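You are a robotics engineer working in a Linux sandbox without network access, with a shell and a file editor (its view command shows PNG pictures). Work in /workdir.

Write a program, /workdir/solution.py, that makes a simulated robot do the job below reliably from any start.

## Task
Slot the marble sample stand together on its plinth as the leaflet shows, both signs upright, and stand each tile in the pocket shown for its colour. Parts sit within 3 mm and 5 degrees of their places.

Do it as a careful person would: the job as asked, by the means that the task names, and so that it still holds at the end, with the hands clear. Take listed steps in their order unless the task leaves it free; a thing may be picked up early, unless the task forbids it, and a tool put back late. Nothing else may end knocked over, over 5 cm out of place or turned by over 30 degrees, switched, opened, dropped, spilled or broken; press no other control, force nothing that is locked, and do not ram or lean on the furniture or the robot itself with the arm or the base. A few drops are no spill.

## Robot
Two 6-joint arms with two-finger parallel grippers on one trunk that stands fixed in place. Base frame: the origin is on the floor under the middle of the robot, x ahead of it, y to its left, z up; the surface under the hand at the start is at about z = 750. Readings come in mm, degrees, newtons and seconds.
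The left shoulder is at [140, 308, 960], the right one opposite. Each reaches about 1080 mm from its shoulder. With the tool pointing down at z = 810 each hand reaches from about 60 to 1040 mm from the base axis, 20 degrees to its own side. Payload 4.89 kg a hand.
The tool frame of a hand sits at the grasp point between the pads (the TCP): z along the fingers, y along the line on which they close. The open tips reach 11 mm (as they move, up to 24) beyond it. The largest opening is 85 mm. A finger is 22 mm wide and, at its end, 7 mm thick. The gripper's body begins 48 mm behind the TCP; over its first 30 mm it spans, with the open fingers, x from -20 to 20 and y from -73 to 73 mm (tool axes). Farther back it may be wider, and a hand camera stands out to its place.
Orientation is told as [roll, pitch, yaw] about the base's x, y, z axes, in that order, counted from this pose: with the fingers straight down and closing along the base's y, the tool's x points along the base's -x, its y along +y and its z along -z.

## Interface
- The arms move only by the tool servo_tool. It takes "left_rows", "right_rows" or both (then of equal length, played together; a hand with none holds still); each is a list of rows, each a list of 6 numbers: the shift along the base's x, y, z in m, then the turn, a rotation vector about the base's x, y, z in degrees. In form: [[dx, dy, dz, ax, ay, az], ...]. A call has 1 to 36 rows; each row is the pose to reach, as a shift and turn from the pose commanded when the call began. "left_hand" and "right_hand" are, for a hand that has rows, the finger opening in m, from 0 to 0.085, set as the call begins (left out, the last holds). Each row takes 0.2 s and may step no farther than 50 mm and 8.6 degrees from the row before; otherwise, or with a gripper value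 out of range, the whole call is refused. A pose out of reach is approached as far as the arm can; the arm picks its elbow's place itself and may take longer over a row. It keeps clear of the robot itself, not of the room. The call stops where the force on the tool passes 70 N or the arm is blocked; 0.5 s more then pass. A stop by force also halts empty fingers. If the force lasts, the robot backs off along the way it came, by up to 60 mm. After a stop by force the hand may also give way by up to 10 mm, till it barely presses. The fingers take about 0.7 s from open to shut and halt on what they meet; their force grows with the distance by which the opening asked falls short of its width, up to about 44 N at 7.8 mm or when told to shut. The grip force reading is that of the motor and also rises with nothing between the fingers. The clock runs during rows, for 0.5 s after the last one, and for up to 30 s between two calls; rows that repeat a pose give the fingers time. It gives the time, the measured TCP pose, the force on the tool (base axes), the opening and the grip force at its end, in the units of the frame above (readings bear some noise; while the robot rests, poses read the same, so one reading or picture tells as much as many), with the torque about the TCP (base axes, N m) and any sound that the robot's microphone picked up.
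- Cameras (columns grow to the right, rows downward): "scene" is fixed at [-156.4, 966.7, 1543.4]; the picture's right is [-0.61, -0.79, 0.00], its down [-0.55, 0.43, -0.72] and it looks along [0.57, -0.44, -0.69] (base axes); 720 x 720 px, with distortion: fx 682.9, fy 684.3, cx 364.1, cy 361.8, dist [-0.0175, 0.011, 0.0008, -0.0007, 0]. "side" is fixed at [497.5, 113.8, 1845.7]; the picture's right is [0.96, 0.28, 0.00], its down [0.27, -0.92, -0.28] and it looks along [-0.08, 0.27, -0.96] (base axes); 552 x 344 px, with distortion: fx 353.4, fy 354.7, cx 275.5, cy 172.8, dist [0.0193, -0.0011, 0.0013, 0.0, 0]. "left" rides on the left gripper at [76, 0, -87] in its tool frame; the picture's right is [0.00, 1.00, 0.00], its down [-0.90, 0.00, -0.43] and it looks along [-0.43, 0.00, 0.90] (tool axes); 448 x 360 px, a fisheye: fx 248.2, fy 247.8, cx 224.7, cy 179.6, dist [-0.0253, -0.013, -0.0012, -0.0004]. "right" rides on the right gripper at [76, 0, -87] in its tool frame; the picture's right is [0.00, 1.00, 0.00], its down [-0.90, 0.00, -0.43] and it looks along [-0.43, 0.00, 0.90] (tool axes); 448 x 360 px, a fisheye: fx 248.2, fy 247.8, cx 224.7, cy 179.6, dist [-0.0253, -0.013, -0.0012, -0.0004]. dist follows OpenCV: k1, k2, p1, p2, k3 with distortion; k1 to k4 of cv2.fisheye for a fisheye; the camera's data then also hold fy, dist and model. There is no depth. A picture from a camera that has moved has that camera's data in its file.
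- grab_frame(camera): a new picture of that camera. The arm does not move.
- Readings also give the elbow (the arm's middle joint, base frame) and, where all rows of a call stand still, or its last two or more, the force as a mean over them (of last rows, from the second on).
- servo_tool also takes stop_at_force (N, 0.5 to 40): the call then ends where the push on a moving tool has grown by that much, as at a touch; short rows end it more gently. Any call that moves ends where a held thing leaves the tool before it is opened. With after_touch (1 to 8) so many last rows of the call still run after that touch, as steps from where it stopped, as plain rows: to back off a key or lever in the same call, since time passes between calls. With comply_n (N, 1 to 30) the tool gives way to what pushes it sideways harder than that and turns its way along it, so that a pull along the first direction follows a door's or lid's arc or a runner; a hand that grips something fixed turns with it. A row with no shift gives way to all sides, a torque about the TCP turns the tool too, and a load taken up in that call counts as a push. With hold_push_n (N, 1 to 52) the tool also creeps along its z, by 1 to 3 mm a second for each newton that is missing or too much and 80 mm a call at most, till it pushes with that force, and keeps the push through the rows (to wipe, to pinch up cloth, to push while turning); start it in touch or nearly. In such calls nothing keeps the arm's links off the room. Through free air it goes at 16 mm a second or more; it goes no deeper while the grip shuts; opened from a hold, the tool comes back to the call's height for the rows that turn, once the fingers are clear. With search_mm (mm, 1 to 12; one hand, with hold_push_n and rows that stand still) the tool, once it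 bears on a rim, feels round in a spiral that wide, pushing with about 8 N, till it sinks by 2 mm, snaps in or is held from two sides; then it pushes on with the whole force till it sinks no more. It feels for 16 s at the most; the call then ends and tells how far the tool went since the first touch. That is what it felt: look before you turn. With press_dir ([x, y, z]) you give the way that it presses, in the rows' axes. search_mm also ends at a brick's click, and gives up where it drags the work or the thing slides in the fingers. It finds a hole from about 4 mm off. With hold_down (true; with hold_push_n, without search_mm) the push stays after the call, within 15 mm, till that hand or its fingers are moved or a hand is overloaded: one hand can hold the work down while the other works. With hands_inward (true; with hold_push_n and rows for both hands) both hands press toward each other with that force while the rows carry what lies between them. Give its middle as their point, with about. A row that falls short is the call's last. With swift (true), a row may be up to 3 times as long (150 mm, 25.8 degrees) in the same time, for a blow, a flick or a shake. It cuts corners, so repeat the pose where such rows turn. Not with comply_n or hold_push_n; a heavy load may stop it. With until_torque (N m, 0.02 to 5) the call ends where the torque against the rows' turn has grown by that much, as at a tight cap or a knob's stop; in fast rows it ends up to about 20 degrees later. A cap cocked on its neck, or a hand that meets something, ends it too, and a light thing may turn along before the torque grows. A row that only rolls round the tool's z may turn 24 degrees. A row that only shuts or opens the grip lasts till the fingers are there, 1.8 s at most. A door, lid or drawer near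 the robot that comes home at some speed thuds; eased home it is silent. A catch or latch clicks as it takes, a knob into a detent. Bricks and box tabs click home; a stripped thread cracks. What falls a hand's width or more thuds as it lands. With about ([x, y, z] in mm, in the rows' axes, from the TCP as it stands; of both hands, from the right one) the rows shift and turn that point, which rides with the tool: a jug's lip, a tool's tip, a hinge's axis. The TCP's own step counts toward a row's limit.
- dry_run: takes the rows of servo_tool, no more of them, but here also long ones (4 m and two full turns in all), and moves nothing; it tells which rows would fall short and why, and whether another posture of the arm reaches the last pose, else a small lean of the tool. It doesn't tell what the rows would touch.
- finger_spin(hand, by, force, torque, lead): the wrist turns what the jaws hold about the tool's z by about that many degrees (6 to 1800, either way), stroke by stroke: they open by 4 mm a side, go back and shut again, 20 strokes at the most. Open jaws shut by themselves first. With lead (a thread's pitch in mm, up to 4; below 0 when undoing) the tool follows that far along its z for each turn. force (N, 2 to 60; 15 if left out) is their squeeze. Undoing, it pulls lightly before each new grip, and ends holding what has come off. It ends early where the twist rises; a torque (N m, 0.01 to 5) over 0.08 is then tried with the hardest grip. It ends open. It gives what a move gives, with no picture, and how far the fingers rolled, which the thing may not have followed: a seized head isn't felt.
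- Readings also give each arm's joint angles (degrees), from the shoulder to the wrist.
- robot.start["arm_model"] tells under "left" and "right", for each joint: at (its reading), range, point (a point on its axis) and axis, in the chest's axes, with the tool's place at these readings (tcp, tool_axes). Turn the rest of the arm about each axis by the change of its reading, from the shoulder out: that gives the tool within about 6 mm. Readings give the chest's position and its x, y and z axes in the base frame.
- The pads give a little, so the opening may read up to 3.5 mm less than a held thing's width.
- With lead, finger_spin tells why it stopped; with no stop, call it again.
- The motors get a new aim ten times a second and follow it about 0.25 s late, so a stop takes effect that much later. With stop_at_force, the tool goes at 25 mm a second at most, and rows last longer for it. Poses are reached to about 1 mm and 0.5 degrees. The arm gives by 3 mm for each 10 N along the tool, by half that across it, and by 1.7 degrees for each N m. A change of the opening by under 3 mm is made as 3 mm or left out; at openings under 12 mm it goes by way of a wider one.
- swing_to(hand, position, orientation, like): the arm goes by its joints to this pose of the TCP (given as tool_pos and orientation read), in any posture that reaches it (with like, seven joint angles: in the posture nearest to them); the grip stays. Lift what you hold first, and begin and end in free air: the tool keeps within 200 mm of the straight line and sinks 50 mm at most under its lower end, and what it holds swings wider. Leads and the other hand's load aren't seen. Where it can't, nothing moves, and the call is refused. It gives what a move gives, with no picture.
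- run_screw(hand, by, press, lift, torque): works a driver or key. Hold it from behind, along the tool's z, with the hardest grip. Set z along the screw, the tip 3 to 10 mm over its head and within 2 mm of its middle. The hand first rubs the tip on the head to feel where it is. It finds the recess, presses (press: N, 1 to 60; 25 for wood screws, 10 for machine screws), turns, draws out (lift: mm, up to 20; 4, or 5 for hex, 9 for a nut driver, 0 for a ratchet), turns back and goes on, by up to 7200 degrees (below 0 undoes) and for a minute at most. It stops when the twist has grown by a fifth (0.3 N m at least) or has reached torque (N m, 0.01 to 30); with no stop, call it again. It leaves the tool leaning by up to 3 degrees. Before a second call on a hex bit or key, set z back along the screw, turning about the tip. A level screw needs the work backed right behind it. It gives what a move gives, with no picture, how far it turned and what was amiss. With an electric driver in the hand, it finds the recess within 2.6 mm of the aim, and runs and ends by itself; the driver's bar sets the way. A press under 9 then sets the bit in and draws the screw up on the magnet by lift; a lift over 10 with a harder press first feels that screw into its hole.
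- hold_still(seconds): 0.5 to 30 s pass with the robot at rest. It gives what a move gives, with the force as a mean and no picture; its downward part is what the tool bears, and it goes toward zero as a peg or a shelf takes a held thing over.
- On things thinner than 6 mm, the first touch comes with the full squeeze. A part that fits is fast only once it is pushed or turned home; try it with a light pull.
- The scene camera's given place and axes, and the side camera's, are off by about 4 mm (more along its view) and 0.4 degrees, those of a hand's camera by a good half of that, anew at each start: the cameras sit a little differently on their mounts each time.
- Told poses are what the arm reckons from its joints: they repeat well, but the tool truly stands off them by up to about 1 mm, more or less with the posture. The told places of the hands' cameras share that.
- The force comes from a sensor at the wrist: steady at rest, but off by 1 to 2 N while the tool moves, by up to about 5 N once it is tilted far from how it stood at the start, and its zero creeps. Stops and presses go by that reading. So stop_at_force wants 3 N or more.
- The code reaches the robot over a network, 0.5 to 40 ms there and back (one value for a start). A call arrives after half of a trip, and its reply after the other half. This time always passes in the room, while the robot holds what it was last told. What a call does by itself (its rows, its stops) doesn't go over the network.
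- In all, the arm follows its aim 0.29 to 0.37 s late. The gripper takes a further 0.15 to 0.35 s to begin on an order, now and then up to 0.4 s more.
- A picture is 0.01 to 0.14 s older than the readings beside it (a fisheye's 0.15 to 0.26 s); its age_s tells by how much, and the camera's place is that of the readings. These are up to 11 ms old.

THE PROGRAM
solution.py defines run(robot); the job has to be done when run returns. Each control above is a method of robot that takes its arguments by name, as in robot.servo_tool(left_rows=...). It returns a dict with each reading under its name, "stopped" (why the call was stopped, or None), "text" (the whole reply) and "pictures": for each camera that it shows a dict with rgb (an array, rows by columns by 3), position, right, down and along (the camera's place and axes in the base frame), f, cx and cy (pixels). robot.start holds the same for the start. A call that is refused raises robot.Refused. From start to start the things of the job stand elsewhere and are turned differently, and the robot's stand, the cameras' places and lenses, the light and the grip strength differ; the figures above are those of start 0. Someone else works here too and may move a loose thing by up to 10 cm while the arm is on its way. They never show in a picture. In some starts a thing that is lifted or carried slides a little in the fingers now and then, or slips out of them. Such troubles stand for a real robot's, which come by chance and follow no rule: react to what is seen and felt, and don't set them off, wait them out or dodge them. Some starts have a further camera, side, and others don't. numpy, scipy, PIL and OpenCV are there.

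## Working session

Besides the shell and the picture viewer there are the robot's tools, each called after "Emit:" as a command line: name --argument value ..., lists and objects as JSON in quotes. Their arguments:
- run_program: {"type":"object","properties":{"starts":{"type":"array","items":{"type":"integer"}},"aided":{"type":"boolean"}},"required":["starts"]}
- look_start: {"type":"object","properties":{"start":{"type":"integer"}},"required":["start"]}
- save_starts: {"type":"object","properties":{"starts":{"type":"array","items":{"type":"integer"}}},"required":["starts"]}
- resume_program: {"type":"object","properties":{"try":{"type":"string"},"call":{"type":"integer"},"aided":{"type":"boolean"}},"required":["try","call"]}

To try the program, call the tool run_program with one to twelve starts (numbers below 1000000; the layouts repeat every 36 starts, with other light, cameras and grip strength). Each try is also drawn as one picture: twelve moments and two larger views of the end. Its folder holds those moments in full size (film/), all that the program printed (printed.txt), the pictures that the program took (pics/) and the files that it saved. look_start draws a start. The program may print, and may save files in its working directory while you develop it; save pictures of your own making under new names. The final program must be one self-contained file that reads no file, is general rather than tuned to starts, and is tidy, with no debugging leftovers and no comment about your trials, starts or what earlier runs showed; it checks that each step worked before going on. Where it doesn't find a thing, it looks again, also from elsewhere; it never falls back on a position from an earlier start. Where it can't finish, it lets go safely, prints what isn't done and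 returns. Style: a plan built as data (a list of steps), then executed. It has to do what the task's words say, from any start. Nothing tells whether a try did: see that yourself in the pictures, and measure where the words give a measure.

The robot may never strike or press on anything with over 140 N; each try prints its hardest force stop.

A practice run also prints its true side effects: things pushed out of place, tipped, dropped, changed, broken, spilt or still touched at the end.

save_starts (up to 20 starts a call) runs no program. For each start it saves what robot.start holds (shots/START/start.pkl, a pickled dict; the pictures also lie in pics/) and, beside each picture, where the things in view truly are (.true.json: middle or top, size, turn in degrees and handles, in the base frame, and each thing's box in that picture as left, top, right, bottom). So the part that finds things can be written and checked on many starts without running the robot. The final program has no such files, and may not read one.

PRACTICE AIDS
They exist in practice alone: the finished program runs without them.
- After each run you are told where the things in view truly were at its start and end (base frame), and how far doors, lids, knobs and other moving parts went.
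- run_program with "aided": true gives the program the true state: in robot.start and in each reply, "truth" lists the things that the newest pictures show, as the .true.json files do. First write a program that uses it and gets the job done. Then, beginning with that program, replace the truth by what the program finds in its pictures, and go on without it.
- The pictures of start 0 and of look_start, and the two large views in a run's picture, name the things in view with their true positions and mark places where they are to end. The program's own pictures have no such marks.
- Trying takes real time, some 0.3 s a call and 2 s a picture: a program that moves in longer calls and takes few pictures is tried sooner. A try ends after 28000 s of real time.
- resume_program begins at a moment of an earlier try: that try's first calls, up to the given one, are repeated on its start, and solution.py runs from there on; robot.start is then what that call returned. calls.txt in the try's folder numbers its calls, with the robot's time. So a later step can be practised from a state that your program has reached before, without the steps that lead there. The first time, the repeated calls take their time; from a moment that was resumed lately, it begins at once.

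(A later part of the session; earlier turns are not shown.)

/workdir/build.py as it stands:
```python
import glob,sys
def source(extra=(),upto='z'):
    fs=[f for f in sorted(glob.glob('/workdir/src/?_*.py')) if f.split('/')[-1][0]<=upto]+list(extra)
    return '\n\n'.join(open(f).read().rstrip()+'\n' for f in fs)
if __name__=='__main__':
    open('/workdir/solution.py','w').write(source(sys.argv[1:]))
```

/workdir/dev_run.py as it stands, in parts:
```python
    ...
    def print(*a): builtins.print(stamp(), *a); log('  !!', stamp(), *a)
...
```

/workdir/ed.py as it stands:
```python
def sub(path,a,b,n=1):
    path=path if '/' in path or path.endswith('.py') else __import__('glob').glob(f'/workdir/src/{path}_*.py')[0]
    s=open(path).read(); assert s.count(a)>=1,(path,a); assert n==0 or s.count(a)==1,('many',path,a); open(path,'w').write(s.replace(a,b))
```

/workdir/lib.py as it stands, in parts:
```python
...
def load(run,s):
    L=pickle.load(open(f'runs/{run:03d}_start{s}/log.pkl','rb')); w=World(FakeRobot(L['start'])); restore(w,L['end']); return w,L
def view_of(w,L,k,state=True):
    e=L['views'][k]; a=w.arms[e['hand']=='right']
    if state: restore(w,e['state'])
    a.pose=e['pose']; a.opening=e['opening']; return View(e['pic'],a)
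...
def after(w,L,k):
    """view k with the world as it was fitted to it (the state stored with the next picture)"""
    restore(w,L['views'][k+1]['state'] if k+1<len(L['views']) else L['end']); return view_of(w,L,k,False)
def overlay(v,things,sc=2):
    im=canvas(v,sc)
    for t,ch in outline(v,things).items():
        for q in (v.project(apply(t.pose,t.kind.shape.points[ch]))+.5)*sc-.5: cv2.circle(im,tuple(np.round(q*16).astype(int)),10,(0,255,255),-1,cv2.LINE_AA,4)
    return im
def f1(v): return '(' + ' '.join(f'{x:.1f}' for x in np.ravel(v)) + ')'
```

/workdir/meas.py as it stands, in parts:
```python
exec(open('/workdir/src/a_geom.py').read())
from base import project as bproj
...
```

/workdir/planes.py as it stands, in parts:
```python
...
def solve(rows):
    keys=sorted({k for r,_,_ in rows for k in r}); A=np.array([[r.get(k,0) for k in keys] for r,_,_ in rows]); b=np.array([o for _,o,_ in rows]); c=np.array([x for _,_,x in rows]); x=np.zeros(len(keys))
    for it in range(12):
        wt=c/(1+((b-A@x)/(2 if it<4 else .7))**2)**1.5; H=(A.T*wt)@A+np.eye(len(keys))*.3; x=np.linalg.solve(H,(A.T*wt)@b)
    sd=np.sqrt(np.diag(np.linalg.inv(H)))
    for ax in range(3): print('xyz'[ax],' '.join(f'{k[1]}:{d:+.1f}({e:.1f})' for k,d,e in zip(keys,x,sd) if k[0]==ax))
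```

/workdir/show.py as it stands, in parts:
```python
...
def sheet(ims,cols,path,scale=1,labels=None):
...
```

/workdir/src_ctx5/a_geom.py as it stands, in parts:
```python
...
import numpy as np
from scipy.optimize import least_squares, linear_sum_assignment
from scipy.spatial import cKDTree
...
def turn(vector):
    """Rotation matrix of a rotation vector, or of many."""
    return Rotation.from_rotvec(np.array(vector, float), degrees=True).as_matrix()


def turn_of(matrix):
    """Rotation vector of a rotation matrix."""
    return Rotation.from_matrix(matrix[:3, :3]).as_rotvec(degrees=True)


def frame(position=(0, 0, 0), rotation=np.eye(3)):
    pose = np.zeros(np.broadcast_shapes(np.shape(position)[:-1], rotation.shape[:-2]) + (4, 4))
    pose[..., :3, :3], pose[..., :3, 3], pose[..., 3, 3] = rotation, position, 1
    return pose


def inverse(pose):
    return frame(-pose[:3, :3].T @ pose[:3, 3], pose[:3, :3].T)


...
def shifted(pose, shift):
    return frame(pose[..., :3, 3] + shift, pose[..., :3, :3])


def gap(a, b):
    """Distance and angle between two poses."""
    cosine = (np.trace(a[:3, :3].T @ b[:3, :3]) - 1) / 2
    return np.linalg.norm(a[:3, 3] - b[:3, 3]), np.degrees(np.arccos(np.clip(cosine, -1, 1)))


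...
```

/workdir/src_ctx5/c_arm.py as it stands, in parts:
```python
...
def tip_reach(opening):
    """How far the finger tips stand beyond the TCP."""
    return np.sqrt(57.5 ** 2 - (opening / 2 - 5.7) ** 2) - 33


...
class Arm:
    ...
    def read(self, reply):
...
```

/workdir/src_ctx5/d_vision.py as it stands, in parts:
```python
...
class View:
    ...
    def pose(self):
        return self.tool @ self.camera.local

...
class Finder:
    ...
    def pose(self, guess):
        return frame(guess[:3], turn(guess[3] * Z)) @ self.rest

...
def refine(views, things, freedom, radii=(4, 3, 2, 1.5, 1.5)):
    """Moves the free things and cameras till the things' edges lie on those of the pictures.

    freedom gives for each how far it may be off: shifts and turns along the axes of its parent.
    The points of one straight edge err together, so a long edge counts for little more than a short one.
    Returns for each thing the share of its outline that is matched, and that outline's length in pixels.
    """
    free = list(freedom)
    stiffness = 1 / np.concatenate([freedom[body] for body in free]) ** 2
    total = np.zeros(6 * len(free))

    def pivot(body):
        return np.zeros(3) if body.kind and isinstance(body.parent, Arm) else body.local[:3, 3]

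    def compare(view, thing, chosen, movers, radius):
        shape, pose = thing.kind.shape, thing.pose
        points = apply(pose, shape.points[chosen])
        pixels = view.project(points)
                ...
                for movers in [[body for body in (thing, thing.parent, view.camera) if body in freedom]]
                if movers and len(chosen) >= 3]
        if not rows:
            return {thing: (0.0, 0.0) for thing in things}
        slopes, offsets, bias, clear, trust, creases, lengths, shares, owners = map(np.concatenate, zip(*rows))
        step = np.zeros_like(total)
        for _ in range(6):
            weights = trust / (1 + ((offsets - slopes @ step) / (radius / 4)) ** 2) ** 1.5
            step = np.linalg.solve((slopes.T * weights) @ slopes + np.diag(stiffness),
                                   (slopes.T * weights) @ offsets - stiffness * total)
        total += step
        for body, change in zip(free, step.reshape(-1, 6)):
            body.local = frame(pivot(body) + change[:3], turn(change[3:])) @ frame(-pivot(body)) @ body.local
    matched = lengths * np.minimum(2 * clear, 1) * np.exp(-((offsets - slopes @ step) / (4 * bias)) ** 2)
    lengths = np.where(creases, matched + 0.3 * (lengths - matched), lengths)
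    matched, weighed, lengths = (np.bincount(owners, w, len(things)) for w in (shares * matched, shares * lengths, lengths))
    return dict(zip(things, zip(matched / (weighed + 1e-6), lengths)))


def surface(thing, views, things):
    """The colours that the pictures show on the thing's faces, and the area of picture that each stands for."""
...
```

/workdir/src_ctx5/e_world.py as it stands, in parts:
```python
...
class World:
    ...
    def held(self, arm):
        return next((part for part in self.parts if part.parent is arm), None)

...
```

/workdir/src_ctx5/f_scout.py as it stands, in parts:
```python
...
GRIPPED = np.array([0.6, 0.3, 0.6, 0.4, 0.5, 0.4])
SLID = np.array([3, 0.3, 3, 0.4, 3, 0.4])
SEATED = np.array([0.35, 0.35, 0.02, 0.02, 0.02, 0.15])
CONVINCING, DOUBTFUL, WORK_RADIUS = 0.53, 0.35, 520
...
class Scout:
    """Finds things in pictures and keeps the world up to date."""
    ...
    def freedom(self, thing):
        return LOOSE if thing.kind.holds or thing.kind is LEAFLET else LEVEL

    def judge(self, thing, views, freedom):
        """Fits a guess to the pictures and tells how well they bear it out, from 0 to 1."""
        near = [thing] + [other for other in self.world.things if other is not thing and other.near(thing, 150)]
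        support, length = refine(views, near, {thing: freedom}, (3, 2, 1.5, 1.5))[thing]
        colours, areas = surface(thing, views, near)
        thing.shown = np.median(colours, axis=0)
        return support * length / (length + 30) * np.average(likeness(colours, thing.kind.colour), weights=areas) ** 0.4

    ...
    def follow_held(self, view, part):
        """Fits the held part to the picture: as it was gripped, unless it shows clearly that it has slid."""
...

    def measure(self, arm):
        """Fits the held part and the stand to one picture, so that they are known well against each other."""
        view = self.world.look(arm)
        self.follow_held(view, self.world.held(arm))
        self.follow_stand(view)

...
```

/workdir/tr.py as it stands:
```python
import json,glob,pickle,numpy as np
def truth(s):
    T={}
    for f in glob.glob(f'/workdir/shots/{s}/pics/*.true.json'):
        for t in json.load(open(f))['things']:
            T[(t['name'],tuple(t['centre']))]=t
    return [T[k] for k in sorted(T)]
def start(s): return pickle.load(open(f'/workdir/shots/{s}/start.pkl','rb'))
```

```bash
cd /workdir; cat src/i_work.py src/j_run.py; cat dev_log.py dev_run.py; cat lib.py
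```

```text
# ---------------------------------------------------------------- doing the steps

ABOVE, CAUGHT = 3.0, 1.2
HOPS = (0, 0.8, -0.8, 1.7, -1.7)
TRIES, FACE_ON = 12, 40.0


class Fitter:
    """Carries out the steps of a plan, and checks each before the next."""

    def __init__(self, world, scout):
        self.world, self.scout = world, scout

    def goal(self, step):
        """The step's place, shifted and turned with the parts that it bears on."""
        points = step.points
        shifts = np.array([apply(inverse(step.place) @ (other.part.local @ inverse(other.place) if other else np.eye(4))
                                 @ step.place, point) - point for other, point in step.bearings])
        return nudged(self.world.plinth.pose @ step.place, points, shifts * (1, 1, 0))

    def choose(self, step):
        """The part that is easiest to take to the step's place, and its next transfer."""
        world = self.world
        self.scout.find_missing()
        parts = [part for part in world.parts if part.kind is step.kind and part.known and part.parent is not world.plinth]
        parts = [part for part in parts if part.parent] or parts
        options = [(Planner(world, part).plan(self.goal(step), step.drops), part) for part in parts]
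        options = [option for option in options if option[0]]
        if not options:
            for part in parts:
                if part.parent is None:
                    part.forget()
            raise NoWay(f'no way is found to take {step.label}')
        transfer, part = min(options, key=lambda option: option[0].cost)
        if transfer.final:
            symmetry = inverse(self.goal(step)) @ transfer.target
            part.local = part.local @ inverse(symmetry)
            transfer.hold, transfer.target = symmetry @ transfer.hold, self.goal(step)
        return part, transfer

    def roomy_opening(self, arm, part, tool, width):
        """The opening that leaves most room between the part and its neighbours, for the way down or up."""
        fixed = self.world.obstacles(arm, without=part, parked=True)
        openings = [opening_for(width, spare) for spare in (4.5, 7, 10, 14, 19, 24)]
        rooms = [float(clearance(arm.solids(tool, gripper(opening)), fixed, 250 * Z)) for opening in openings]
        if rooms[0] < -1:
            raise Changed(f'there is no room for the hand at the {part.name}')
        return max(zip(np.minimum(np.add(rooms, 1), (np.array(openings) - width) / 2).round(1), openings))[1]

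    def clear_of(self, part, tool, opening):
        """The tool's pose raised till the fingers are just over the part."""
        fingers = moved(gripper(opening)[:10], tool)
        return shifted(tool, max(part.heights.max() + 8 - (fingers[:, 0, 2] - extents(fingers)[:, 2]).min(), 10) * Z)

    def pick(self, part, transfer):
        world, arm, views = self.world, transfer.arm, []
        for high in (True, False):
            grasp = part.pose @ transfer.hold
            opening = self.roomy_opening(arm, part, grasp, transfer.width)
            world.travel(arm, self.clear_of(part, grasp, opening), opening, stay_above=high)
            views.append(world.look(arm))
            self.scout.confirm(part, views)
        grasp = part.pose @ transfer.hold
        opening = self.roomy_opening(arm, part, grasp, transfer.width)
        over = shifted(grasp, (arm.aim[2, 3] - grasp[2, 3]) * Z)
        try:
            arm.go(line(arm.aim, over) + line(over, grasp, 5), opening, rest=1, stop_at_force=7)
            slip = inverse(arm.pose) @ part.pose @ transfer.hold
            arm.go([], max(transfer.width - 10, 0))
            if not -4.5 < arm.opening - transfer.width < 2:
                raise Trouble(f'the fingers did not close on the {part.name}')
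        except Trouble:
            arm.play([], opening)
            arm.play(line(arm.aim, shifted(arm.aim, (over[2, 3] - arm.aim[2, 3]) * Z), 15))
            part.forget()
            raise
        part.parent, arm.holding = arm, arm.opening
        part.local = frame(slip[:3, 3] * (1, 0, 1), turn(turn_of(slip) * Y)) @ inverse(transfer.hold)
        arm.go([shifted(arm.aim, height * Z) for height in (2, 5, 9, 14)])

    def bring(self, part, goal, height):
        """Takes the held part to a height over its goal, looking twice; goal gives the pose as it is known by then."""
        arm = part.parent
        for high in (True, False):
            planned = goal() @ inverse(part.local)
            self.world.travel(arm, shifted(planned, (height + 2) * Z), stay_above=high)
            self.scout.measure(arm)
            if max(gap(goal() @ inverse(part.local), planned)) > 4:
                raise Changed(f'the {part.name} has slid, or its place has moved')

    def resisted(self, arm, unloaded, points):
        """How far the arm gives at these points under the push that it feels."""
        force, moment = arm.force - unloaded[0], arm.moment - unloaded[1]
        return (0.3 * force[2] + np.cross(np.radians(1.7 * moment), points - arm.pose[:3, 3])[:, 2]).max()

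    def insert(self, step, part, drop):
        """Lowers the held part past each rim; where it catches, it is rocked about, then set on a little aside.

        Gives the height at which it is stuck, or None if it has gone in.
        """
        arm, goal, points = part.parent, self.goal(step), step.points
        shifts, unloaded = np.tile((step.rims[0] + ABOVE) * Z, (2, 1)), (arm.force, arm.moment)

        def tool(shifts):
            return nudged(goal, points, shifts) @ inverse(part.local)

        def pass_gate(rim, depth, ends):
            lowered = np.isin(range(2), ends)[:, None]
            circles = [radius * turn(45 * k * Z) @ X for radius in (1.6, 2.6) for k in range(8)]
            for hop in HOPS:
                over, under = (np.where(lowered, shifts * (1, 1, 0) + height * Z, shifts) + hop * X
                               for height in (rim + ABOVE, max(rim - depth, drop)))
                start = over if hop else np.minimum(over, shifts)
                lift = [tool(over - hop * X), tool(over)] if hop else []
                for rows in (lift + [tool(start)] + line(tool(start), tool(under), 2),
                             [tool(under + lowered * circle) for circle in circles] + [tool(under)]):
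                    arm.go(rows, rest=2)
                    if self.resisted(arm, unloaded, apply(goal, points[ends])) < CAUGHT:
                        shifts[:] = under
                        return True
            return False

        both = np.argsort(np.linalg.norm(apply(part.local, points), axis=1))
        groups = [both] if step.bearings[0][0] is step.bearings[1][0] else [both[:1], both[1:]]
        for rim in step.rims:
            if not all(pass_gate(rim, depth, ends) for depth, ends in [(3, ends) for ends in groups] + [(5.5, both)]):
                arm.go(line(arm.aim, tool(shifts * (1, 1, 0) + (rim + 1) * Z), 2), rest=2)
                return rim
        arm.go(line(arm.aim, tool(shifts * (1, 1, 0) + (drop or -0.5) * Z), 2), rest=2)
        self.resisted(arm, unloaded, apply(goal, points))
        return None

    def let_go(self, part, pose, parent=None):
        arm = part.parent
        try:
            opening = self.roomy_opening(arm, part, arm.aim, arm.holding)
        except Changed:
            opening = opening_for(arm.holding)
        arm.go([], opening)
        part.put(pose, parent)
        arm.go(line(arm.aim, self.clear_of(part, arm.aim, opening), 10), rest=2)
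        arm.settle()

    def set_down(self, part, target):
        """Puts the held part on the bare table."""
        arm = part.parent
        self.bring(part, lambda: target, 8)
        arm.play(line(arm.aim, shifted(target, -3 * Z) @ inverse(part.local), 1), rest=2, stop_at_force=3)
        self.let_go(part, target)

    def put(self, step, part, drop):
        arm = part.parent
        self.bring(part, lambda: self.goal(step), step.rims[0] + ABOVE + 2)
        stuck = self.insert(step, part, drop)
        self.scout.follow_held(self.world.look(arm), part)
        distance, angle = gap(part.pose, shifted(self.goal(step), (stuck or drop) * Z))
        if stuck == step.rims[0] or distance > 5 or angle > 5:
            arm.go(line(arm.aim, shifted(arm.aim, (step.rims[0] + 12 - (stuck or drop)) * Z), 3))
            raise Trouble(f'{step.label} does not go in')
        step.part = part
        self.let_go(part, self.goal(step), self.world.plinth)

    def recover(self):
        """After trouble, finds out whether the hands still hold their parts."""
        for arm in self.world.working:
            part = self.world.held(arm)
            if part:
                arm.play([], rest=2)
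                if arm.opening < arm.holding - 2:
                    part.forget()

    def fit(self, step):
        for _ in range(TRIES):
            try:
                view = None
                if step.part not in self.world.fitted:
                    part, transfer = self.choose(step)
                    if part.parent is None:
                        self.pick(part, transfer)
                    if not transfer.final:
                        self.set_down(part, transfer.target)
                        continue
                    self.put(step, part, transfer.drop)
                    if transfer.width > FACE_ON:
                        view = self.world.look(transfer.arm)
                if self.scout.seated(step, view):
                    return
                print(f'{step.label} does not sit in its place')
            except Trouble as trouble:
                print(f'{step.label}: {trouble}')
                self.recover()
        step.part = None
        raise Trouble(f'{step.label} could not be fitted')

    def review(self, plan):
        """Looks over the finished stand, and gives the steps to check or do again; parts that bear others are left."""
        world, scout = self.world, self.scout
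        back = world.plinth.pose[:3, 1]
        views = [world.inspect(world.plinth.centre + 60 * Z, 300, sight=unit(turn(angle * Z) @ back * 0.6 - Z))
                 for angle in (-50, 50)]
        views = [view for view in views if view]
        scout.fit_stand(views, world.plinth.pose)
        bearing = {other for step in plan for other, _ in step.bearings}
        return [step for step in plan if not scout.check_seat(step, views) and step not in bearing]

    def withdraw(self):
        """Sets down what is still held and takes the hands away."""
        world = self.world
        for arm in world.arms:
            part = world.held(arm)
            for spot in Planner(world, part).bare_spots() if part else []:
                try:
                    self.set_down(part, shifted(part.pose, spot - (*part.centre[:2], part.heights.min())))
                    break
                except Trouble:
                    self.recover()
                    if not world.held(arm):
                        break
        for arm in sorted(world.working, key=lambda arm: gap(arm.aim, arm.home)[0]):
            try:
                world.park(arm)
            except Trouble as trouble:
                print(trouble)
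def run(robot):
    world = World(robot)
    scout = Scout(world)
    fitter, plan = Fitter(world, scout), []
    try:
        scout.survey()
        plan = make_plan(scout.read_leaflet())
        for step in plan:
            fitter.fit(step)
        for step in fitter.review(plan):
            fitter.fit(step)
    except (Trouble, robot.Refused) as trouble:
        print(trouble)
    fitter.withdraw()
    undone = [step.label for step in plan if step.part not in world.fitted]
    print('Not done: ' + (', '.join(undone) or 'the whole stand') if undone or not plan else 'The stand is complete.')
import pickle, time
LOG = dict(views=[], notes=[])
def instrument(robot):
    """keeps every picture with the world's state, and the robot's time"""
    robot.now = 0.0
    servo = robot.servo_tool
    def servo2(**k):
        r = servo(**k); robot.now = r.get('time', 0); robot.last = r; robot.ncalls += 1
        if r['stopped']: print(f'   [{robot.now:.0f}s #{robot.ncalls}] stopped: {r["stopped"]}')
        return r
    robot.ncalls = 0
    robot.servo_tool = servo2
    def look(self, arm):
        r = robot.grab_frame(camera=arm.name); p = r['pictures'][arm.name]; robot.ncalls += 1
        LOG['views'].append(dict(hand=arm.name, pose=arm.pose, opening=arm.opening, pic=p, t=robot.now, call=robot.ncalls, state=snapshot(self), truth=r.get('truth')))
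        v = View(p, arm); v.number = len(LOG['views']) - 1
        return v
    World.look = look
def snapshot(w):
    every = [w.plinth, w.leaflet, *w.trays, *w.parts]
    return dict(things=[(None if t.local is None else t.local.copy(), None if t.parent is None else t.parent.name) for t in every],
                arms=[(a.camera.local.copy(), a.balance.copy(), a.calibrated, a.pose.copy(), a.aim.copy(), a.opening) for a in w.arms])
def dump(robot, w):
    LOG['end'] = snapshot(w); LOG['start'] = robot.start
    pickle.dump(LOG, open('log.pkl', 'wb'))
def spy(cls, name, after):
    old = getattr(cls, name)
    def new(self, *a, **k):
        r = old(self, *a, **k); after(self, r, *a, **k); return r
    setattr(cls, name, new)
def f1(v): return '(' + ' '.join(f'{x:.1f}' for x in np.ravel(v)) + ')'
def dp(a, b):
    d = inverse(a) @ b; return f1(d[:3, 3]) + f1(turn_of(d))
def log(*a): LOG['notes'].append(' '.join(map(str, a)))
def true_error(part):
    T = LOG['views'][-1]['truth']
    key = {'brass plate': 'plate', 'header sign': 'header'}.get(part.name, part.name.split()[0])
    T = [t for t in T or [] if key in t['name']]
    if not T or not part.known: return ''
    t = min(T, key=lambda t: np.linalg.norm(part.centre - t['centre']))
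    return 'ERR' + f1((part.centre - t['centre']) @ part.pose[:3, :3]) + f't{t.get("tilt")}/{angle_between(np.abs(part.pose[2, :3]).max() * Z, Z):.0f}'
def watch(robot):
    def stamp(): return f'[{robot.now:.0f}s #{robot.ncalls} v{len(LOG["views"]) - 1}]'
    global print
    import builtins
    def print(*a): builtins.print(stamp(), *a); log('  !!', stamp(), *a)
    oi = World.__init__
    def init(self, r): oi(self, r); LOG['world'] = self
    World.__init__ = init
    def chosen(self, r, step):
        part, t = r
        log(stamp(), step.label, t.arm.name[0], 'final' if t.final else 'STAGE', f'c{t.cost:.1f} w{t.width:.0f} drop{t.drop} tip', f1(apply(t.hold, (0, 0, tip_reach(t.width)))), 'way', f1(t.hold[:3, 2]))
        self.cur = step
    spy(Fitter, 'choose', chosen)
    of = Fitter.fit
    def fit(self, step):
        w = self.world; LOG['steps'].append(dict(call=robot.ncalls, label=step.label, state=snapshot(w), fitted=[w.parts.index(p) for p in LOG['order']]))
        self.cur = step; of(self, step); LOG['order'].append(step.part)
    Fitter.fit = fit
    spy(Scout, 'read_leaflet', lambda self, r: (LOG.update(colours=r), log(stamp(), 'surveyed', [t.name for t in (*self.world.trays, *self.world.parts) if not t.known])))
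    spy(Scout, 'seek', lambda self, r, wanted, around: log('  ', stamp(), 'seek', r, [p.name for p in wanted if not p.known]))
    oj = Scout.judge
    def judge(self, *a): r = oj(self, *a); self.merits = getattr(self, 'merits', [])[-12:] + [r]; return r
    Scout.judge = judge
    oc = Scout.confirm
    def confirm(self, part, views):
        before = part.pose
        try: oc(self, part, views)
        finally:
            if part.known: log('  ', stamp(), f'confirm {self.merits[-1]:.2f}', dp(before, part.pose), f'z{part.heights.min() - 750:.1f} tilt{angle_between(np.abs(part.pose[2, :3]).max() * Z, Z):.1f}', true_error(part))
            else: log('  ', stamp(), f'confirm {self.merits[-1]:.2f} gone')
    Scout.confirm = confirm
    spy(Fitter, 'pick', lambda self, r, part, t: log('  ', stamp(), f'held w{t.arm.opening:.1f} F', f1(t.arm.force)))
    oh = Scout.follow_held
    def follow_held(self, view, part):
        a = part.local; e = true_error(part); r = oh(self, view, part); d = part.local @ inverse(a)
        log('  ', stamp(), f'in hand {r:.2f}', f1(d[:3, 3]) + f1(turn_of(d)), e if max(gap(d, np.eye(4))) > 1 else '', true_error(part)); return r
    Scout.follow_held = follow_held
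    ofs = Scout.fit_stand
    def fit_stand(self, views, pose):
        r = ofs(self, views, pose); log('        ', stamp(), f'stand {r:.2f}', dp(pose, self.world.plinth.pose)); return r
    Scout.fit_stand = fit_stand
    def res(self, r, arm, unloaded, points):
        part = self.world.held(arm); g = self.goal(self.cur)
        log('     ', stamp(), f'give {r:.1f} F', f1(arm.force - unloaded[0]), 'M', f1(10 * (arm.moment - unloaded[1])), 'at', f1(apply(inverse(g) @ part.pose, self.cur.points) - self.cur.points))
    spy(Fitter, 'resisted', res)
    def checked(self, r, step, views):
        n = 1 + 3 * len(step.rims); part = step.part
        log('  ', stamp(), f'seat {step.label} {r} {self.merits[-n]:.2f}/{max(self.merits[-n:]):.2f}', dp(self.world.plinth.pose @ step.place, part.pose), true_error(part))
    spy(Scout, 'check_seat', checked)
real_run = run
def run(robot):
    instrument(robot); watch(robot); LOG['steps'], LOG['order'] = [], []
    try: real_run(robot)
    except Exception:
        import traceback; print(traceback.format_exc()[-700:])
    finally:
        w = LOG.pop('world'); LOG.pop('order'); dump(robot, w); open('notes.txt', 'w').write('\n'.join(LOG['notes']) + '\n')
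import os; os.environ["OMP_NUM_THREADS"]=os.environ["OPENBLAS_NUM_THREADS"]="1"
import build,time,pickle,glob,sys,os
open('/tmp/sol_%d.py'%os.getpid(),'w').write(build.source())
exec(compile(build.source(),'/tmp/sol_%d.py'%os.getpid(),'exec'))
from show import sheet
import tr
np.set_printoptions(precision=2,suppress=True,linewidth=200)
class FakeRobot:
    def __init__(s,st): s.start=st
def draw(im,view,kind,pose,sc=1,col=(0,255,0)):
    P=apply(pose,kind.shape.points); P=P[~hidden(blocks(kind.shape.boxes,pose),view.eye,P)]
    for q in (view.project(P)+.5)*sc-.5: cv2.circle(im,tuple(np.round(np.clip(q,-999,9999)*16).astype(int)),10,col,-1,cv2.LINE_AA,4)
def canvas(view,sc=1): return cv2.resize(np.clip(view.rgb,0,255).astype(np.uint8),None,fx=sc,fy=sc,interpolation=cv2.INTER_CUBIC)
def kind_of(name):
    for k,v in (('plinth',PLINTH),('side',SIDE),('rail',RAIL),('header',HEADER),('plate',PLATE)):
        if k in name: return v
    return TILES[name.split()[0]] if 'tile' in name else None
def load_survey(s,run='008'):
    st,pics=pickle.load(open(f'runs/{run}_start{s}/survey.pkl','rb')); w=World(FakeRobot(st)); V=[]
    for h,T,o,p,tag in pics:
        a=w.arms[h=='right']; a.pose=T; a.opening=o; v=View(p,a); v.tag=tag; v.hand=h; V.append(v)
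    return w,V
def show_all(views,things,path='v/a.png',sc=1.6,cols=2):
    ims=[]
    for v in views:
        im=canvas(v,sc)
        for t,ch in outline(v,things).items():
            for q in (v.project(apply(t.pose,t.kind.shape.points[ch]))+.5)*sc-.5: cv2.circle(im,tuple(np.round(q*16).astype(int)),9,(0,255,255),-1,cv2.LINE_AA,4)
        ims.append(im)
    sheet(ims,cols,path)
def calibrated_(s):
    w,V=load_survey(s); ov=[v for v in V if v.tag in('over','cal')]
    r=max(Finder(PLINTH,PLINTH.rests[0],ov,[750.],w.random).search(np.array([500,200,0]),1000),key=lambda x:x[0]); w.plinth.put(r[1])
    free={w.plinth:np.array([5,5,.3,.1,.1,3])}; w.plinth.local[2,3]=750
    for a in w.arms: free[a.camera]=np.array([2.5,2.5,2.5,.25,.25,.25])
    refine(V,[w.plinth],free); return w,V
def room(s):
    T={t['name']:np.array(t['centre'],float) for t in tr.truth(s)}
    a,b=T['red marble tile'],T['white marble tile']; ex=unit((b-a)*(1,1,0)); ey=np.cross(Z,ex)
    return frame((a+b)/2*(1,1,0)+750*Z,np.array([ex,ey,Z]).T)
def rect(v,T,xs,ys,res):
    x=np.arange(*xs,res); y=np.arange(ys[1],ys[0],-res)
    P=np.stack(np.broadcast_arrays(x[None],y[:,None],0.),-1); px=v.project(apply(T,P))
    return np.clip(v.colours(px)*v.framed(px)[...,None],0,255).astype(np.uint8)
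def restore(w,state):
    every=[w.plinth,w.leaflet,*w.trays,*w.parts]; par={'plinth':w.plinth,'left':w.arms[0],'right':w.arms[1],None:None}
    for t,(l,p) in zip(every,state['things']): t.local=None if l is None else l.copy(); t.parent=par[p]
    for a,(c,b,cal,pose,aim,o) in zip(w.arms,state['arms']): a.camera.local=c.copy(); a.balance=b; a.calibrated=cal; a.pose=pose; a.aim=aim; a.opening=o
def load(run,s):
    L=pickle.load(open(f'runs/{run:03d}_start{s}/log.pkl','rb')); w=World(FakeRobot(L['start'])); restore(w,L['end']); return w,L
def view_of(w,L,k,state=True):
    e=L['views'][k]; a=w.arms[e['hand']=='right']
    if state: restore(w,e['state'])
    a.pose=e['pose']; a.opening=e['opening']; return View(e['pic'],a)
def against_truth(w,s,T=None):
    T=T or tr.truth(s); o=[]
    for p in [w.plinth]+w.parts:
        if not p.known: o.append(p.name+' ?'); continue
        c=[x for x in T if kind_of(x['name']) is p.kind]
        if c:
            x=min(c,key=lambda x:np.linalg.norm(p.centre-x['centre'])); d=p.centre-x['centre']
            o.append(f"{p.name.split()[0]}({d[0]:.0f},{d[1]:.0f},{d[2]:.0f})"+(f"t{np.degrees(np.arccos(p.pose[2,2])):.0f}" if p.pose[2,2]<.9995 else ''))
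    return ' '.join(o)
COLOURS=[['white','pink','yellow'],['red','green','blue'],['orange','purple','black']]
def describe(t,part,w):
    tool=t.target@t.hold; pick=part.pose@t.hold; I=inverse(w.plinth.pose)
    return (f"{t.arm.name[0]} {'final' if t.final else 'STAGE'} c{t.cost:.1f} w{t.width:.0f} tip{apply(inverse(part.kind.rests[0])@np.eye(4) if 0 else np.eye(4),apply(t.hold,(0,0,tip_reach(t.width)))).round().astype(int)} tilt{angle_between(pick[:3,2],-Z):.0f}/{angle_between(tool[:3,2],-Z):.0f} "
            f"cam{(apply(I@tool,CAMERA_MOUNT[:3,3])-apply(I,t.target[:3,3])).round().astype(int)} drop{t.drop}")
def after(w,L,k):
    """view k with the world as it was fitted to it (the state stored with the next picture)"""
    restore(w,L['views'][k+1]['state'] if k+1<len(L['views']) else L['end']); return view_of(w,L,k,False)
def overlay(v,things,sc=2):
    im=canvas(v,sc)
    for t,ch in outline(v,things).items():
        for q in (v.project(apply(t.pose,t.kind.shape.points[ch]))+.5)*sc-.5: cv2.circle(im,tuple(np.round(q*16).astype(int)),10,(0,255,255),-1,cv2.LINE_AA,4)
    return im
def f1(v): return '(' + ' '.join(f'{x:.1f}' for x in np.ravel(v)) + ')'
```

```bash
cd /workdir; cat ovh.py moved.py nt.sh; ls runs | tail -30; python - <<'E'
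from lib import *
w,L=load(14,7)
print(L['views'][40]['truth'][:3])
E
```

```text
# ovh.py RUN START k... : held part before (cyan) / after (red), cropped
from lib import *
w,L=load(int(sys.argv[1]),int(sys.argv[2])); ims=[]
for k in map(int,sys.argv[3:]):
    v=view_of(w,L,k); a=w.arms[L['views'][k]['hand']=='right']; h=w.held(a)
    v2=copy.copy(v); v2.rgb=255*(v.rgb/255)**.8
    im=overlay(v2,[h],1.5); v=after(w,L,k)
    if h.parent is a:
      for t,ch in outline(v,[h]).items():
        for q in (v.project(apply(t.pose,t.kind.shape.points[ch]))+.5)*1.5-.5: cv2.circle(im,tuple(np.round(q*16).astype(int)),10,(255,0,0),-1,cv2.LINE_AA,4)
    ims.append(im[60:520,120:560])
sheet(ims,min(4,len(ims)),'v/a.png')
# moved.py RUN : things whose true place changed between pictures while no hand was near
from lib import *
for f in sorted(glob.glob(f'runs/{int(sys.argv[1]):03d}_start*/log.pkl')):
    L=pickle.load(open(f,'rb')); known=[(t['name'],np.array(t['centre'],float)) for t in L['start']['truth']]; prev=None; out=[]
    for k,e in enumerate(L['views']):
        T=e['truth'] or []
        new=[t for t in T if not any(n==t['name'] and np.linalg.norm(c-t['centre'])<4 for n,c in known)]
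        for t in new:
            c=np.array(t['centre'],float); hands=[e['pose'][:3,3]]+([L['views'][k-1]['pose'][:3,3]] if k else [])
            if min(np.linalg.norm(h-c) for h in hands)>110: out.append((k,t['name'][:8],t['centre'],t['tilt']))
            known.append((t['name'],c))
    print(f.split('/')[1],out)
#!/bin/bash
# nt.sh RUNDIR PATTERN [N]: the notes of the step(s) that match
awk -v p="$2" '/^\[/{on=($0~p)} on' runs/$1/notes.txt | head -${3:-30} | sed 's/  */ /g; s/-0\.0/0/g; s/0\.0/0/g' | cut -c1-150
008_start2
008_start20
008_start27
008_start3
008_start30
008_start6
009_start11
009_start27
009_start3
009_start30
010_start0
010_start1
010_start17
011_start1
011_start17
012_start1
012_start17
013_start17
014_start0
014_start1
014_start11
014_start14
014_start19
014_start2
014_start26
014_start3
014_start30
014_start5
014_start7
014_start9
[{'name': 'slate plinth', 'centre': [560.0, 402.0, 760.0], 'size': [260.0, 147.0, 20.0], 'yaw': -12.0, 'tilt': 0, 'foot_top_z': [750.0, 770.0]}, {'name': 'stepped side', 'centre': [457.0, 432.0, 833.0], 'size': [10.0, 125.0, 150.0], 'yaw': -12.0, 'tilt': 0, 'foot_top_z': [758.0, 908.0]}, {'name': 'stepped side', 'centre': [667.0, 385.0, 833.0], 'size': [10.0, 125.0, 150.0], 'yaw': -12.0, 'tilt': 0, 'foot_top_z': [758.0, 908.0]}]
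```

```bash
cd /workdir; python - <<'E'
from ed import sub
sub('src/a_geom.py','from scipy.optimize import','from scipy.linalg import block_diag\nfrom scipy.optimize import')
sub('src/d_vision.py','''    freedom gives for each how far it may be off: shifts and turns along the axes of its parent.
''','''    freedom gives for each how far it may be off: shifts and turns along the axes of its parent, or their covariance.
''')
sub('src/d_vision.py','''    stiffness = 1 / np.concatenate([freedom[body] for body in free]) ** 2
''','''    stiffness = np.linalg.inv(block_diag(*(np.diag(f ** 2) if f.ndim == 1 else f for f in freedom.values())))
''')
sub('src/d_vision.py','''            step = np.linalg.solve((slopes.T * weights) @ slopes + np.diag(stiffness),
                                   (slopes.T * weights) @ offsets - stiffness * total)
''','''            step = np.linalg.solve((slopes.T * weights) @ slopes + stiffness,
                                   (slopes.T * weights) @ offsets - stiffness @ total)
''')
s=open('src/f_scout.py').read()
a=s.index('    def follow_held'); b=s.index('    def measure')
s=s[:a]+'''    def follow_held(self, view, part):
        """Fits the held part to the picture: as it was gripped, unless it shows clearly that it has slid or swung."""
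        gripped, pads, near = part.local, frame((0, 0, tip_reach(part.parent.holding) - 10)), self.surroundings(part)
        down = -part.parent.pose[2, :3] * (1, 0, 1)
        ways = np.array([[*4 * down, 0, 0, 0], [*np.cross(pads[:3, 3], np.radians(2 * Y)), *2 * Y]])
        part.shown = np.median(surface(part, [view], near)[0], axis=0).clip(1)

        def fit(pose, freedom, radii):
            part.local = pose
            support, length = refine([view], near, {part: freedom}, radii)[part]
            distance, angle = gap(part.local @ inverse(gripped) @ pads, pads)
            return support * length / (length + 30) - 0.006 * distance - 0.012 * angle, part.local

        slides = [shifted(pads, slide * down) @ frame(rotation=turn(angle * Y)) @ inverse(pads) @ gripped
                  for slide, angle in itertools.product((-5, 0, 5, 10, 15), (-10, -5, 0, 5, 10))]
        loose, slid = max((fit(pose, np.diag(GRIPPED ** 2) + ways.T @ ways, (7, 4, 2, 1.5, 1.5)) for pose in slides),
                          key=lambda pair: pair[0])
        firm, part.local = fit(gripped, GRIPPED, (3, 2, 1.5, 1.5))
        self.debug = firm, loose, part.local, slid
        if loose > max(firm + 0.08, 0.4):
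            part.local = slid
        return max(loose, firm)

'''+s[b:]
s=s.replace('''    def judge(self, thing, views, freedom):
        """Fits a guess to the pictures and tells how well they bear it out, from 0 to 1."""
        near = [thing] + [other for other in self.world.things if other is not thing and other.near(thing, 150)]
''','''    def surroundings(self, thing):
        return [thing] + [other for other in self.world.things if other is not thing and other.near(thing, 150)]

    def judge(self, thing, views, freedom):
        """Fits a guess to the pictures and tells how well they bear it out, from 0 to 1."""
        near = self.surroundings(thing)
''').replace('SLID = np.array([3, 0.3, 3, 0.4, 3, 0.4])\n','')
open('src/f_scout.py','w').write(s)
E
cat > _h.py <<'E'
# _h.py RUN START... : chained follow_held against the truth
from lib import *
def terr(part,T):
    key={'brass plate':'plate','header sign':'header'}.get(part.name,part.name.split()[0])
    T=[t for t in T or [] if key in t['name']]
    if not T: return None
    t=min(T,key=lambda t:np.linalg.norm(part.centre-t['centre']))
    d=(part.centre-t['centre'])@part.pose[:3,:3]
    if np.linalg.norm(d)>40: return None
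    h=part.heights
    return np.array([*d,h.min()-t['foot_top_z'][0],h.max()-t['foot_top_z'][1]])
run=int(sys.argv[1]); allerr=[]
for s in map(int,sys.argv[2:]):
    w,L=load(run,s); sc=Scout(w); chain=None; t0=time.time(); n=0
    for k,e in enumerate(L['views']):
        v=view_of(w,L,k); a=w.arms[e['hand']=='right']; p=w.held(a)
        if not p: chain=None; continue
        a.holding=a.opening
        if chain and chain[0] is p: p.local=min((chain[1]@S for S in p.kind.symmetries),key=lambda q:gap(q,p.local)[1])
        before=p.local; e0=terr(p,e['truth']); sc.follow_held(v,p); n+=1; chain=(p,p.local); e1=terr(p,e['truth'])
        firm,loose,A,B=sc.debug; d=p.local@inverse(before)
        if e1 is not None: allerr.append(e1)
        if p.local is B or (e1 is not None and np.abs(e1).max()>2.2):
            p.local=B; e2=terr(p,e['truth'])
            print(s,k,p.name[:6],f'{firm:.2f}/{loose:.2f}','SLID' if chain[1] is B else 'firm',f1(d[:3,3]),f'{turn_of(d)[1]:.1f}',*(('before',f1(e0),'now',f1(e1)) if e1 is not None else ()),*(('alt',f1(e2)) if e2 is not None and chain[1] is not B else ()))
    print(s,n,'views',f'{(time.time()-t0)/max(n,1):.2f}s each')
print('rms',np.sqrt(np.mean(np.square(allerr),0)))
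E
(python _h.py 14 11 30 2 0 1 3 > /tmp/h1.txt 2>&1 &  python _h.py 14 7 9 26 5 14 19 > /tmp/h2.txt 2>&1; wait); cat /tmp/h1.txt /tmp/h2.txt | sed 's/-0\.0/0/g; s/\b0\.0\b/0/g'
```

```text
11 54 header 0.71/0.71 firm (0 0 0) 0 before (2.4 0.9 0 -0.2 -0.8) now (2.3 0.9 0 -0.2 -0.8) alt (2.4 0.9 0.2 -0.2 -0.4)
11 55 header 0.70/0.70 firm (0 0 0) 0 before (2.7 0.8 -0.3 0.5 -0.1) now (2.7 0.8 -0.3 0.5 -0.1) alt (2.7 0.8 -0.1 0.6 0.1)
11 59 orange 0.62/0.77 SLID (0.3 0 0.2) -0.7 before (1.3 -0.7 -0.4 0.6 -0.4) now (1.3 -0.6 -0.6 0.3 -0.6)
11 69 orange 0.54/0.79 SLID (-0.6 0.1 0.2) 2.3 before (0.3 -1.4 -1.2 1.0 -0.1) now (0.3 -1.2 -1.2 0.2 0.2)
11 77 orange 0.67/0.76 SLID (-0.2 0 0.2) -0.2 before (-0.1 -0.2 -0.1 1.0 0.1) now (-0.1 -0.2 0.3 0.6 -0.2)
11 82 orange 0.66/0.75 SLID (-0.1 -0.1 0.2) 1.2 before (-0.3 -0.2 -0.2 -0.2 -0.2) now (-0.2 -0.6 -0.4 -0.6 -0.3)
11 83 orange 0.60/0.68 SLID (0.1 0 -0.1) -1.2 before (0.4 0 -0.6 -0.8 -0.5) now (0.4 0.4 -0.5 -0.6 -0.3)
11 85 orange 0.64/0.73 SLID (-0.1 0 0) 1.3 before (0.1 0.1 -0.3 -0.4 -0.3) now (0.1 -0.4 -0.4 -0.5 -0.3)
11 87 orange 0.60/0.69 SLID (0.2 0 -0.1) -1.6 before (0.4 -0.5 -0.4 -0.5 -0.2) now (0.3 0 -0.2 -0.3 -0.2)
11 88 orange 0.58/0.72 SLID (-0.2 0 0.1) 1.3 before (0.6 0 0.1 0 0.1) now (0.5 -0.4 -0.1 -0.2 0.1)
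11 46 views 0.51s each
30 37 rail 0.71/0.89 SLID (0.1 0.5 0.2) 0.3 before (0 0 0.3 0.7 0.8) now (0.2 -0.5 0.1 -0.1 1.2)
30 89 red ti 0.61/0.75 SLID (0.2 -0.1 0) -1.4 before (-0.7 0.4 1.0 0.7 0.3) now (-0.8 0.2 1.0 0.8 0.2)
30 104 blue t 0.32/0.70 SLID (3.5 0 5.9) 0.3 before (0 -0.3 7.4 7.3 7.5) now (0.1 -0.5 0.5 0.4 0.6)
30 116 green  0.29/0.66 SLID (0.7 0.1 2.3) -0.2 before (0.1 0.3 3.3 3.2 3.4) now (0 -0.2 1.0 0.9 1.0)
30 121 white  0.43/0.69 SLID (-0.6 0.2 1.3) 1.7 before (0.3 1.3 -0.1 -0.1 -0.1) now (0.1 1.4 -1.5 -1.7 -1.3)
30 127 yellow 0.60/0.71 SLID (-0.9 0.3 1.1) 1.2 before (-0.3 0.6 0.7 0.7 -0.2) now (-0.6 1.1 -0.3 -0.5 -1.2)
30 137 pink t 0.26/0.70 SLID (-1.1 0.3 7.5) 0.6 before (-0.3 -0.9 8.3 8.2 8.3) now (-0.8 -0.1 0.7 0.5 0.9)
30 69 views 0.43s each
2 18 side 0.55/0.67 SLID (0.6 0 0.9) -4.7 before (0.7 -3.1 2.5 6.5 -2.4) now (0.7 -0.1 0.2 -0.7 0.1)
2 32 rail 0.77/0.87 SLID (-0.6 0 2.6) 0.4 before (-0.7 0.9 2.4 2.6 2.3) now (-0.6 0.9 -0.2 -0.9 0.6)
2 37 rail 0.77/0.84 firm (0 0.1 0.2) -0.1 before (-0.5 0.7 2.8 3.0 2.5) now (-0.4 0.8 2.6 3.0 2.2) alt (-0.9 0.9 0.1 0.5 -0.3)
2 38 rail 0.80/0.90 SLID (0.3 0.2 2.5) 0.2 before (-0.5 0.4 1.9 1.7 2.0) now (-0.9 0.6 -0.6 -0.3 -0.9)
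2 63 rail 0.65/0.68 firm (0.3 0 0) 0.1 before (0.1 2.4 0.1 8.3 -3.5) now (0.4 2.4 0.1 8.2 -3.4) alt (0.2 1.7 0.1 4.9 -1.4)
2 94 orange 0.57/0.78 SLID (1.2 0.1 -0.3) -3.3 before (-0.2 -0.9 0.1 -0.1 0.2) now (-0.1 -1.1 0.5 0.2 0.9)
2 100 black  0.30/0.60 SLID (0.7 0.1 4.3) 1.4 before (-0.5 0.5 3.9 3.9 4.0) now (-0.6 -0.1 -0.6 -0.8 -0.4)
2 107 purple 0.32/0.64 SLID (-0.1 0.1 5.2) 1.6 before (0.4 0.1 4.1 4.1 4.1) now (0.5 1.1 -1.1 -1.2 -0.8)
2 130 green  0.62/0.70 SLID (-0.2 0.1 0.4) 1.0 before (0.2 -0.1 -0.1 0.6 0.1) now (0.4 0.4 -0.5 0.2 0)
2 140 yellow 0.72/0.81 SLID (-0.3 0.2 0.8) 0.8 before (-0.2 1.1 -0.3 -0.3 -0.2) now (-0.4 1.1 -1.1 -1.3 -0.9)
2 148 pink t 0.30/0.45 SLID (-2.0 0 -2.2) 11.2 before (0.4 -3.3 -2.0 -1.5 -1.9) now (0.4 2.4 1.1 2.1 2.2)
2 149 pink t 0.48/0.68 SLID (-1.0 0 1.3) -0.6 before (1.0 2.0 1.2 2.0 2.4) now (0.9 0.4 0.2 0.6 1.0)
2 77 views 0.42s each
0 50 views 0.49s each
1 84 purple 0.48/0.48 firm (0 0 -0.1) 0 before (-0.8 0.5 -1.3 -0.3 -2.3) now (-0.8 0.5 -1.3 -0.3 -2.3) alt (-1.0 0.5 0.3 1.3 -0.7)
1 85 purple 0.50/0.51 firm (0 0 -0.1) 0 before (-0.4 0.4 -1.5 0.5 -2.5) now (-0.5 0.4 -1.4 0.5 -2.4) alt (-0.8 0.4 -0.7 1.3 -1.7)
1 54 views 0.49s each
3 129 header 0.64/0.76 SLID (0.3 -0.1 4.0) -0.3 before (-0.1 -0.2 -0.3 -0.3 -0.3) now (-0.3 -0.3 -4.1 -4.8 -3.5)
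3 130 header 0.76/0.76 firm (0 0 0) 0 before (-0.1 -0.2 -4.2 -3.9 -3.6) now (-0.1 -0.2 -4.2 -3.9 -3.6) alt (-0.1 -0.2 -4.2 -4.0 -3.5)
3 131 header 0.74/0.74 firm (0.3 0 -0.1) 0 before (-0.9 -0.3 -3.7 -4.4 -4.1) now (-1.3 -0.3 -3.7 -4.3 -4.1) alt (-0.8 -0.3 0.1 -0.3 -0.6)
3 166 blue t 0.75/0.84 SLID (-0.3 0.2 0.7) 0.7 before (-0.1 0.4 0.9 0.9 -0.1) now (-0.3 0.6 0.2 0.1 -0.7)
3 48 views 0.47s each
rms [0.63 0.54 0.67 0.86 0.73]
7 23 side 0.59/0.69 SLID (0.8 0 5.5) -1.1 before (-0.3 1.5 5.1 8.0 1.2) now (-0.4 1.3 -0.9 1.1 -3.8)
7 24 side 0.63/0.64 firm (0.1 -0.1 -0.1) 0 before (0 1.1 -1.0 -4.3 1.3) now (0.2 1.0 -0.9 -4.3 1.4) alt (0.1 1.0 -0.9 -4.2 1.3)
7 25 side 0.64/0.66 firm (0.1 0 0) 0 before (0.2 1.0 -0.8 -4.2 1.5) now (0.2 0.9 -0.8 -4.2 1.6) alt (0.2 0.9 -0.8 -3.4 0.6)
7 26 side 0.68/0.70 firm (-0.1 0 0) 0 before (-0.4 1.5 -1.7 -4.0 1.5) now (-0.4 1.5 -1.7 -4.0 1.5) alt (-0.4 1.5 -1.7 -3.2 0.6)
7 52 header 0.49/0.57 SLID (0 0 5.7) 0 before (10.5 0.2 3.3 8.0 -2.5) now (10.5 0.2 -2.4 2.3 -8.1)
7 53 header 0.63/0.63 firm (0 0 0) 0 before (10.6 0.1 -2.6 3.1 -8.3) now (10.6 0.2 -2.6 3.1 -8.3) alt (10.6 0.2 -2.7 2.8 -8.3)
7 54 header 0.62/0.62 firm (0 0 0) 0 before (11.1 0 -2.8 2.9 -8.5) now (11.1 0 -2.8 2.9 -8.5) alt (11.1 0 -3.1 2.3 -8.6)
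7 55 header 0.56/0.58 firm (0 0 0) 0 before (10.6 0.2 -5.0 -5.3 -4.7) now (10.6 0.2 -5.0 -5.4 -4.7) alt (10.6 0.2 -14.5 -14.5 -14.4)
7 56 header 0.59/0.58 firm (0 0 0) 0 before (10.7 0.4 -4.8 -4.6 -4.7) now (10.6 0.4 -4.8 -4.6 -4.8) alt (10.6 0.4 -5.0 -4.7 -5.2)
7 57 header 0.56/0.58 firm (0 0 0) 0 before (10.4 0.1 -5.0 -4.8 -5.0) now (10.4 0.1 -5.0 -4.8 -5.0) alt (10.4 0.2 -10.0 -9.8 -10.0)
7 58 header 0.56/0.57 firm (0 0 0) 0 before (10.7 -0.2 -5.3 -4.9 -5.5) now (10.7 -0.2 -5.3 -4.9 -5.5) alt (10.7 -0.1 -10.3 -10.0 -10.5)
7 62 orange 0.35/0.71 SLID (1.1 0 7.0) -0.3 before (0.3 0.2 6.9 6.8 6.9) now (0.3 0.1 -0.2 -0.2 -0.1)
7 79 purple 0.57/0.72 SLID (-1.1 0.2 1.0) 3.8 before (-0.3 1.9 0.2 0.1 0.2) now (-0.5 0.5 0.1 -0.3 0.4)
7 38 views 0.56s each
9 59 orange 0.28/0.72 SLID (0.6 0 5.5) 0 before (0 0.7 5.4 5.4 5.4) now (0 0.8 -0.2 -0.2 -0.1)
9 84 blue t 0.35/0.53 SLID (1.4 0.1 0.7) -4.0 before (0.2 0.4 0.7 0.6 0.7) now (0.2 0.8 -0.1 -0.4 0.4)
9 85 blue t 0.38/0.56 SLID (-1.4 0.2 -0.6) 4.9 before (0 0.6 -0.8 0.1 -0.7) now (-0.2 -0.2 -0.2 0.4 0.1)
9 86 blue t 0.48/0.61 SLID (0.7 0 -0.4) -3.3 before (-0.4 -0.1 0.4 0.1 0.6) now (-0.5 0.1 0.8 0.4 1.3)
9 98 white  0.36/0.80 SLID (0 0 5.9) 0.5 before (-0.2 1.0 5.2 5.0 5.4) now (-0.1 0.8 -0.7 -1.0 -0.5)
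9 105 yellow 0.29/0.75 SLID (0 0 9.7) 1.1 before (0.5 1.4 9.2 9.2 9.3) now (0.5 1.0 -0.5 -0.6 -0.4)
9 55 views 0.49s each
26 71 red ti 0.18/0.72 SLID (1.9 0.1 14.7) 0.3 before (-0.2 0.3 14.4 14.4 14.4) now (-0.3 0.2 -0.4 -0.5 -0.4)
26 96 yellow 0.27/0.75 SLID (0.1 0.2 10.3) 0.6 before (-0.2 0.8 9.8 9.7 9.8) now (-0.4 0.5 -0.6 -0.7 -0.5)
26 50 views 0.47s each
5 17 brass  0.52/0.66 SLID (0 0.1 -0.3) 0.6
5 99 yellow 0.72/0.82 SLID (-0.3 0.3 0.3) 0.7 before (0.1 0.7 0 0 0) now (-0.2 0.7 -0.3 -0.4 -0.2)
5 50 views 0.51s each
14 13 brass  0.26/0.50 SLID (-1.3 0 0.2) 4.9
14 48 header 0.64/0.73 SLID (-0.4 0 0.6) 0.7 before (-0.4 0.4 0.3 0 0.5) now (-0.1 0.4 -0.7 -2.4 0.9)
14 60 black  0.45/0.54 SLID (0.2 0.2 0.6) -0.8 before (-0.8 -1.0 -0.4 -0.4 -0.3) now (-1.0 -0.8 -0.9 -1.0 -0.8)
14 48 views 0.57s each
19 48 views 0.48s each
rms [1.78 0.54 0.84 0.94 1.2 ]
```

```bash
cd /workdir; python - <<'E'
from lib import *
ims=[]
for s,k in ((7,50),(7,51),(7,55),(3,129)):
    w,L=load(14,s); v=after(w,L,k); h=w.parts[1]
    ims.append(overlay(v,[h] if h.known else [],1.7))
sheet(ims,2,'v/a.png')
E
```

```text
(no output)
```

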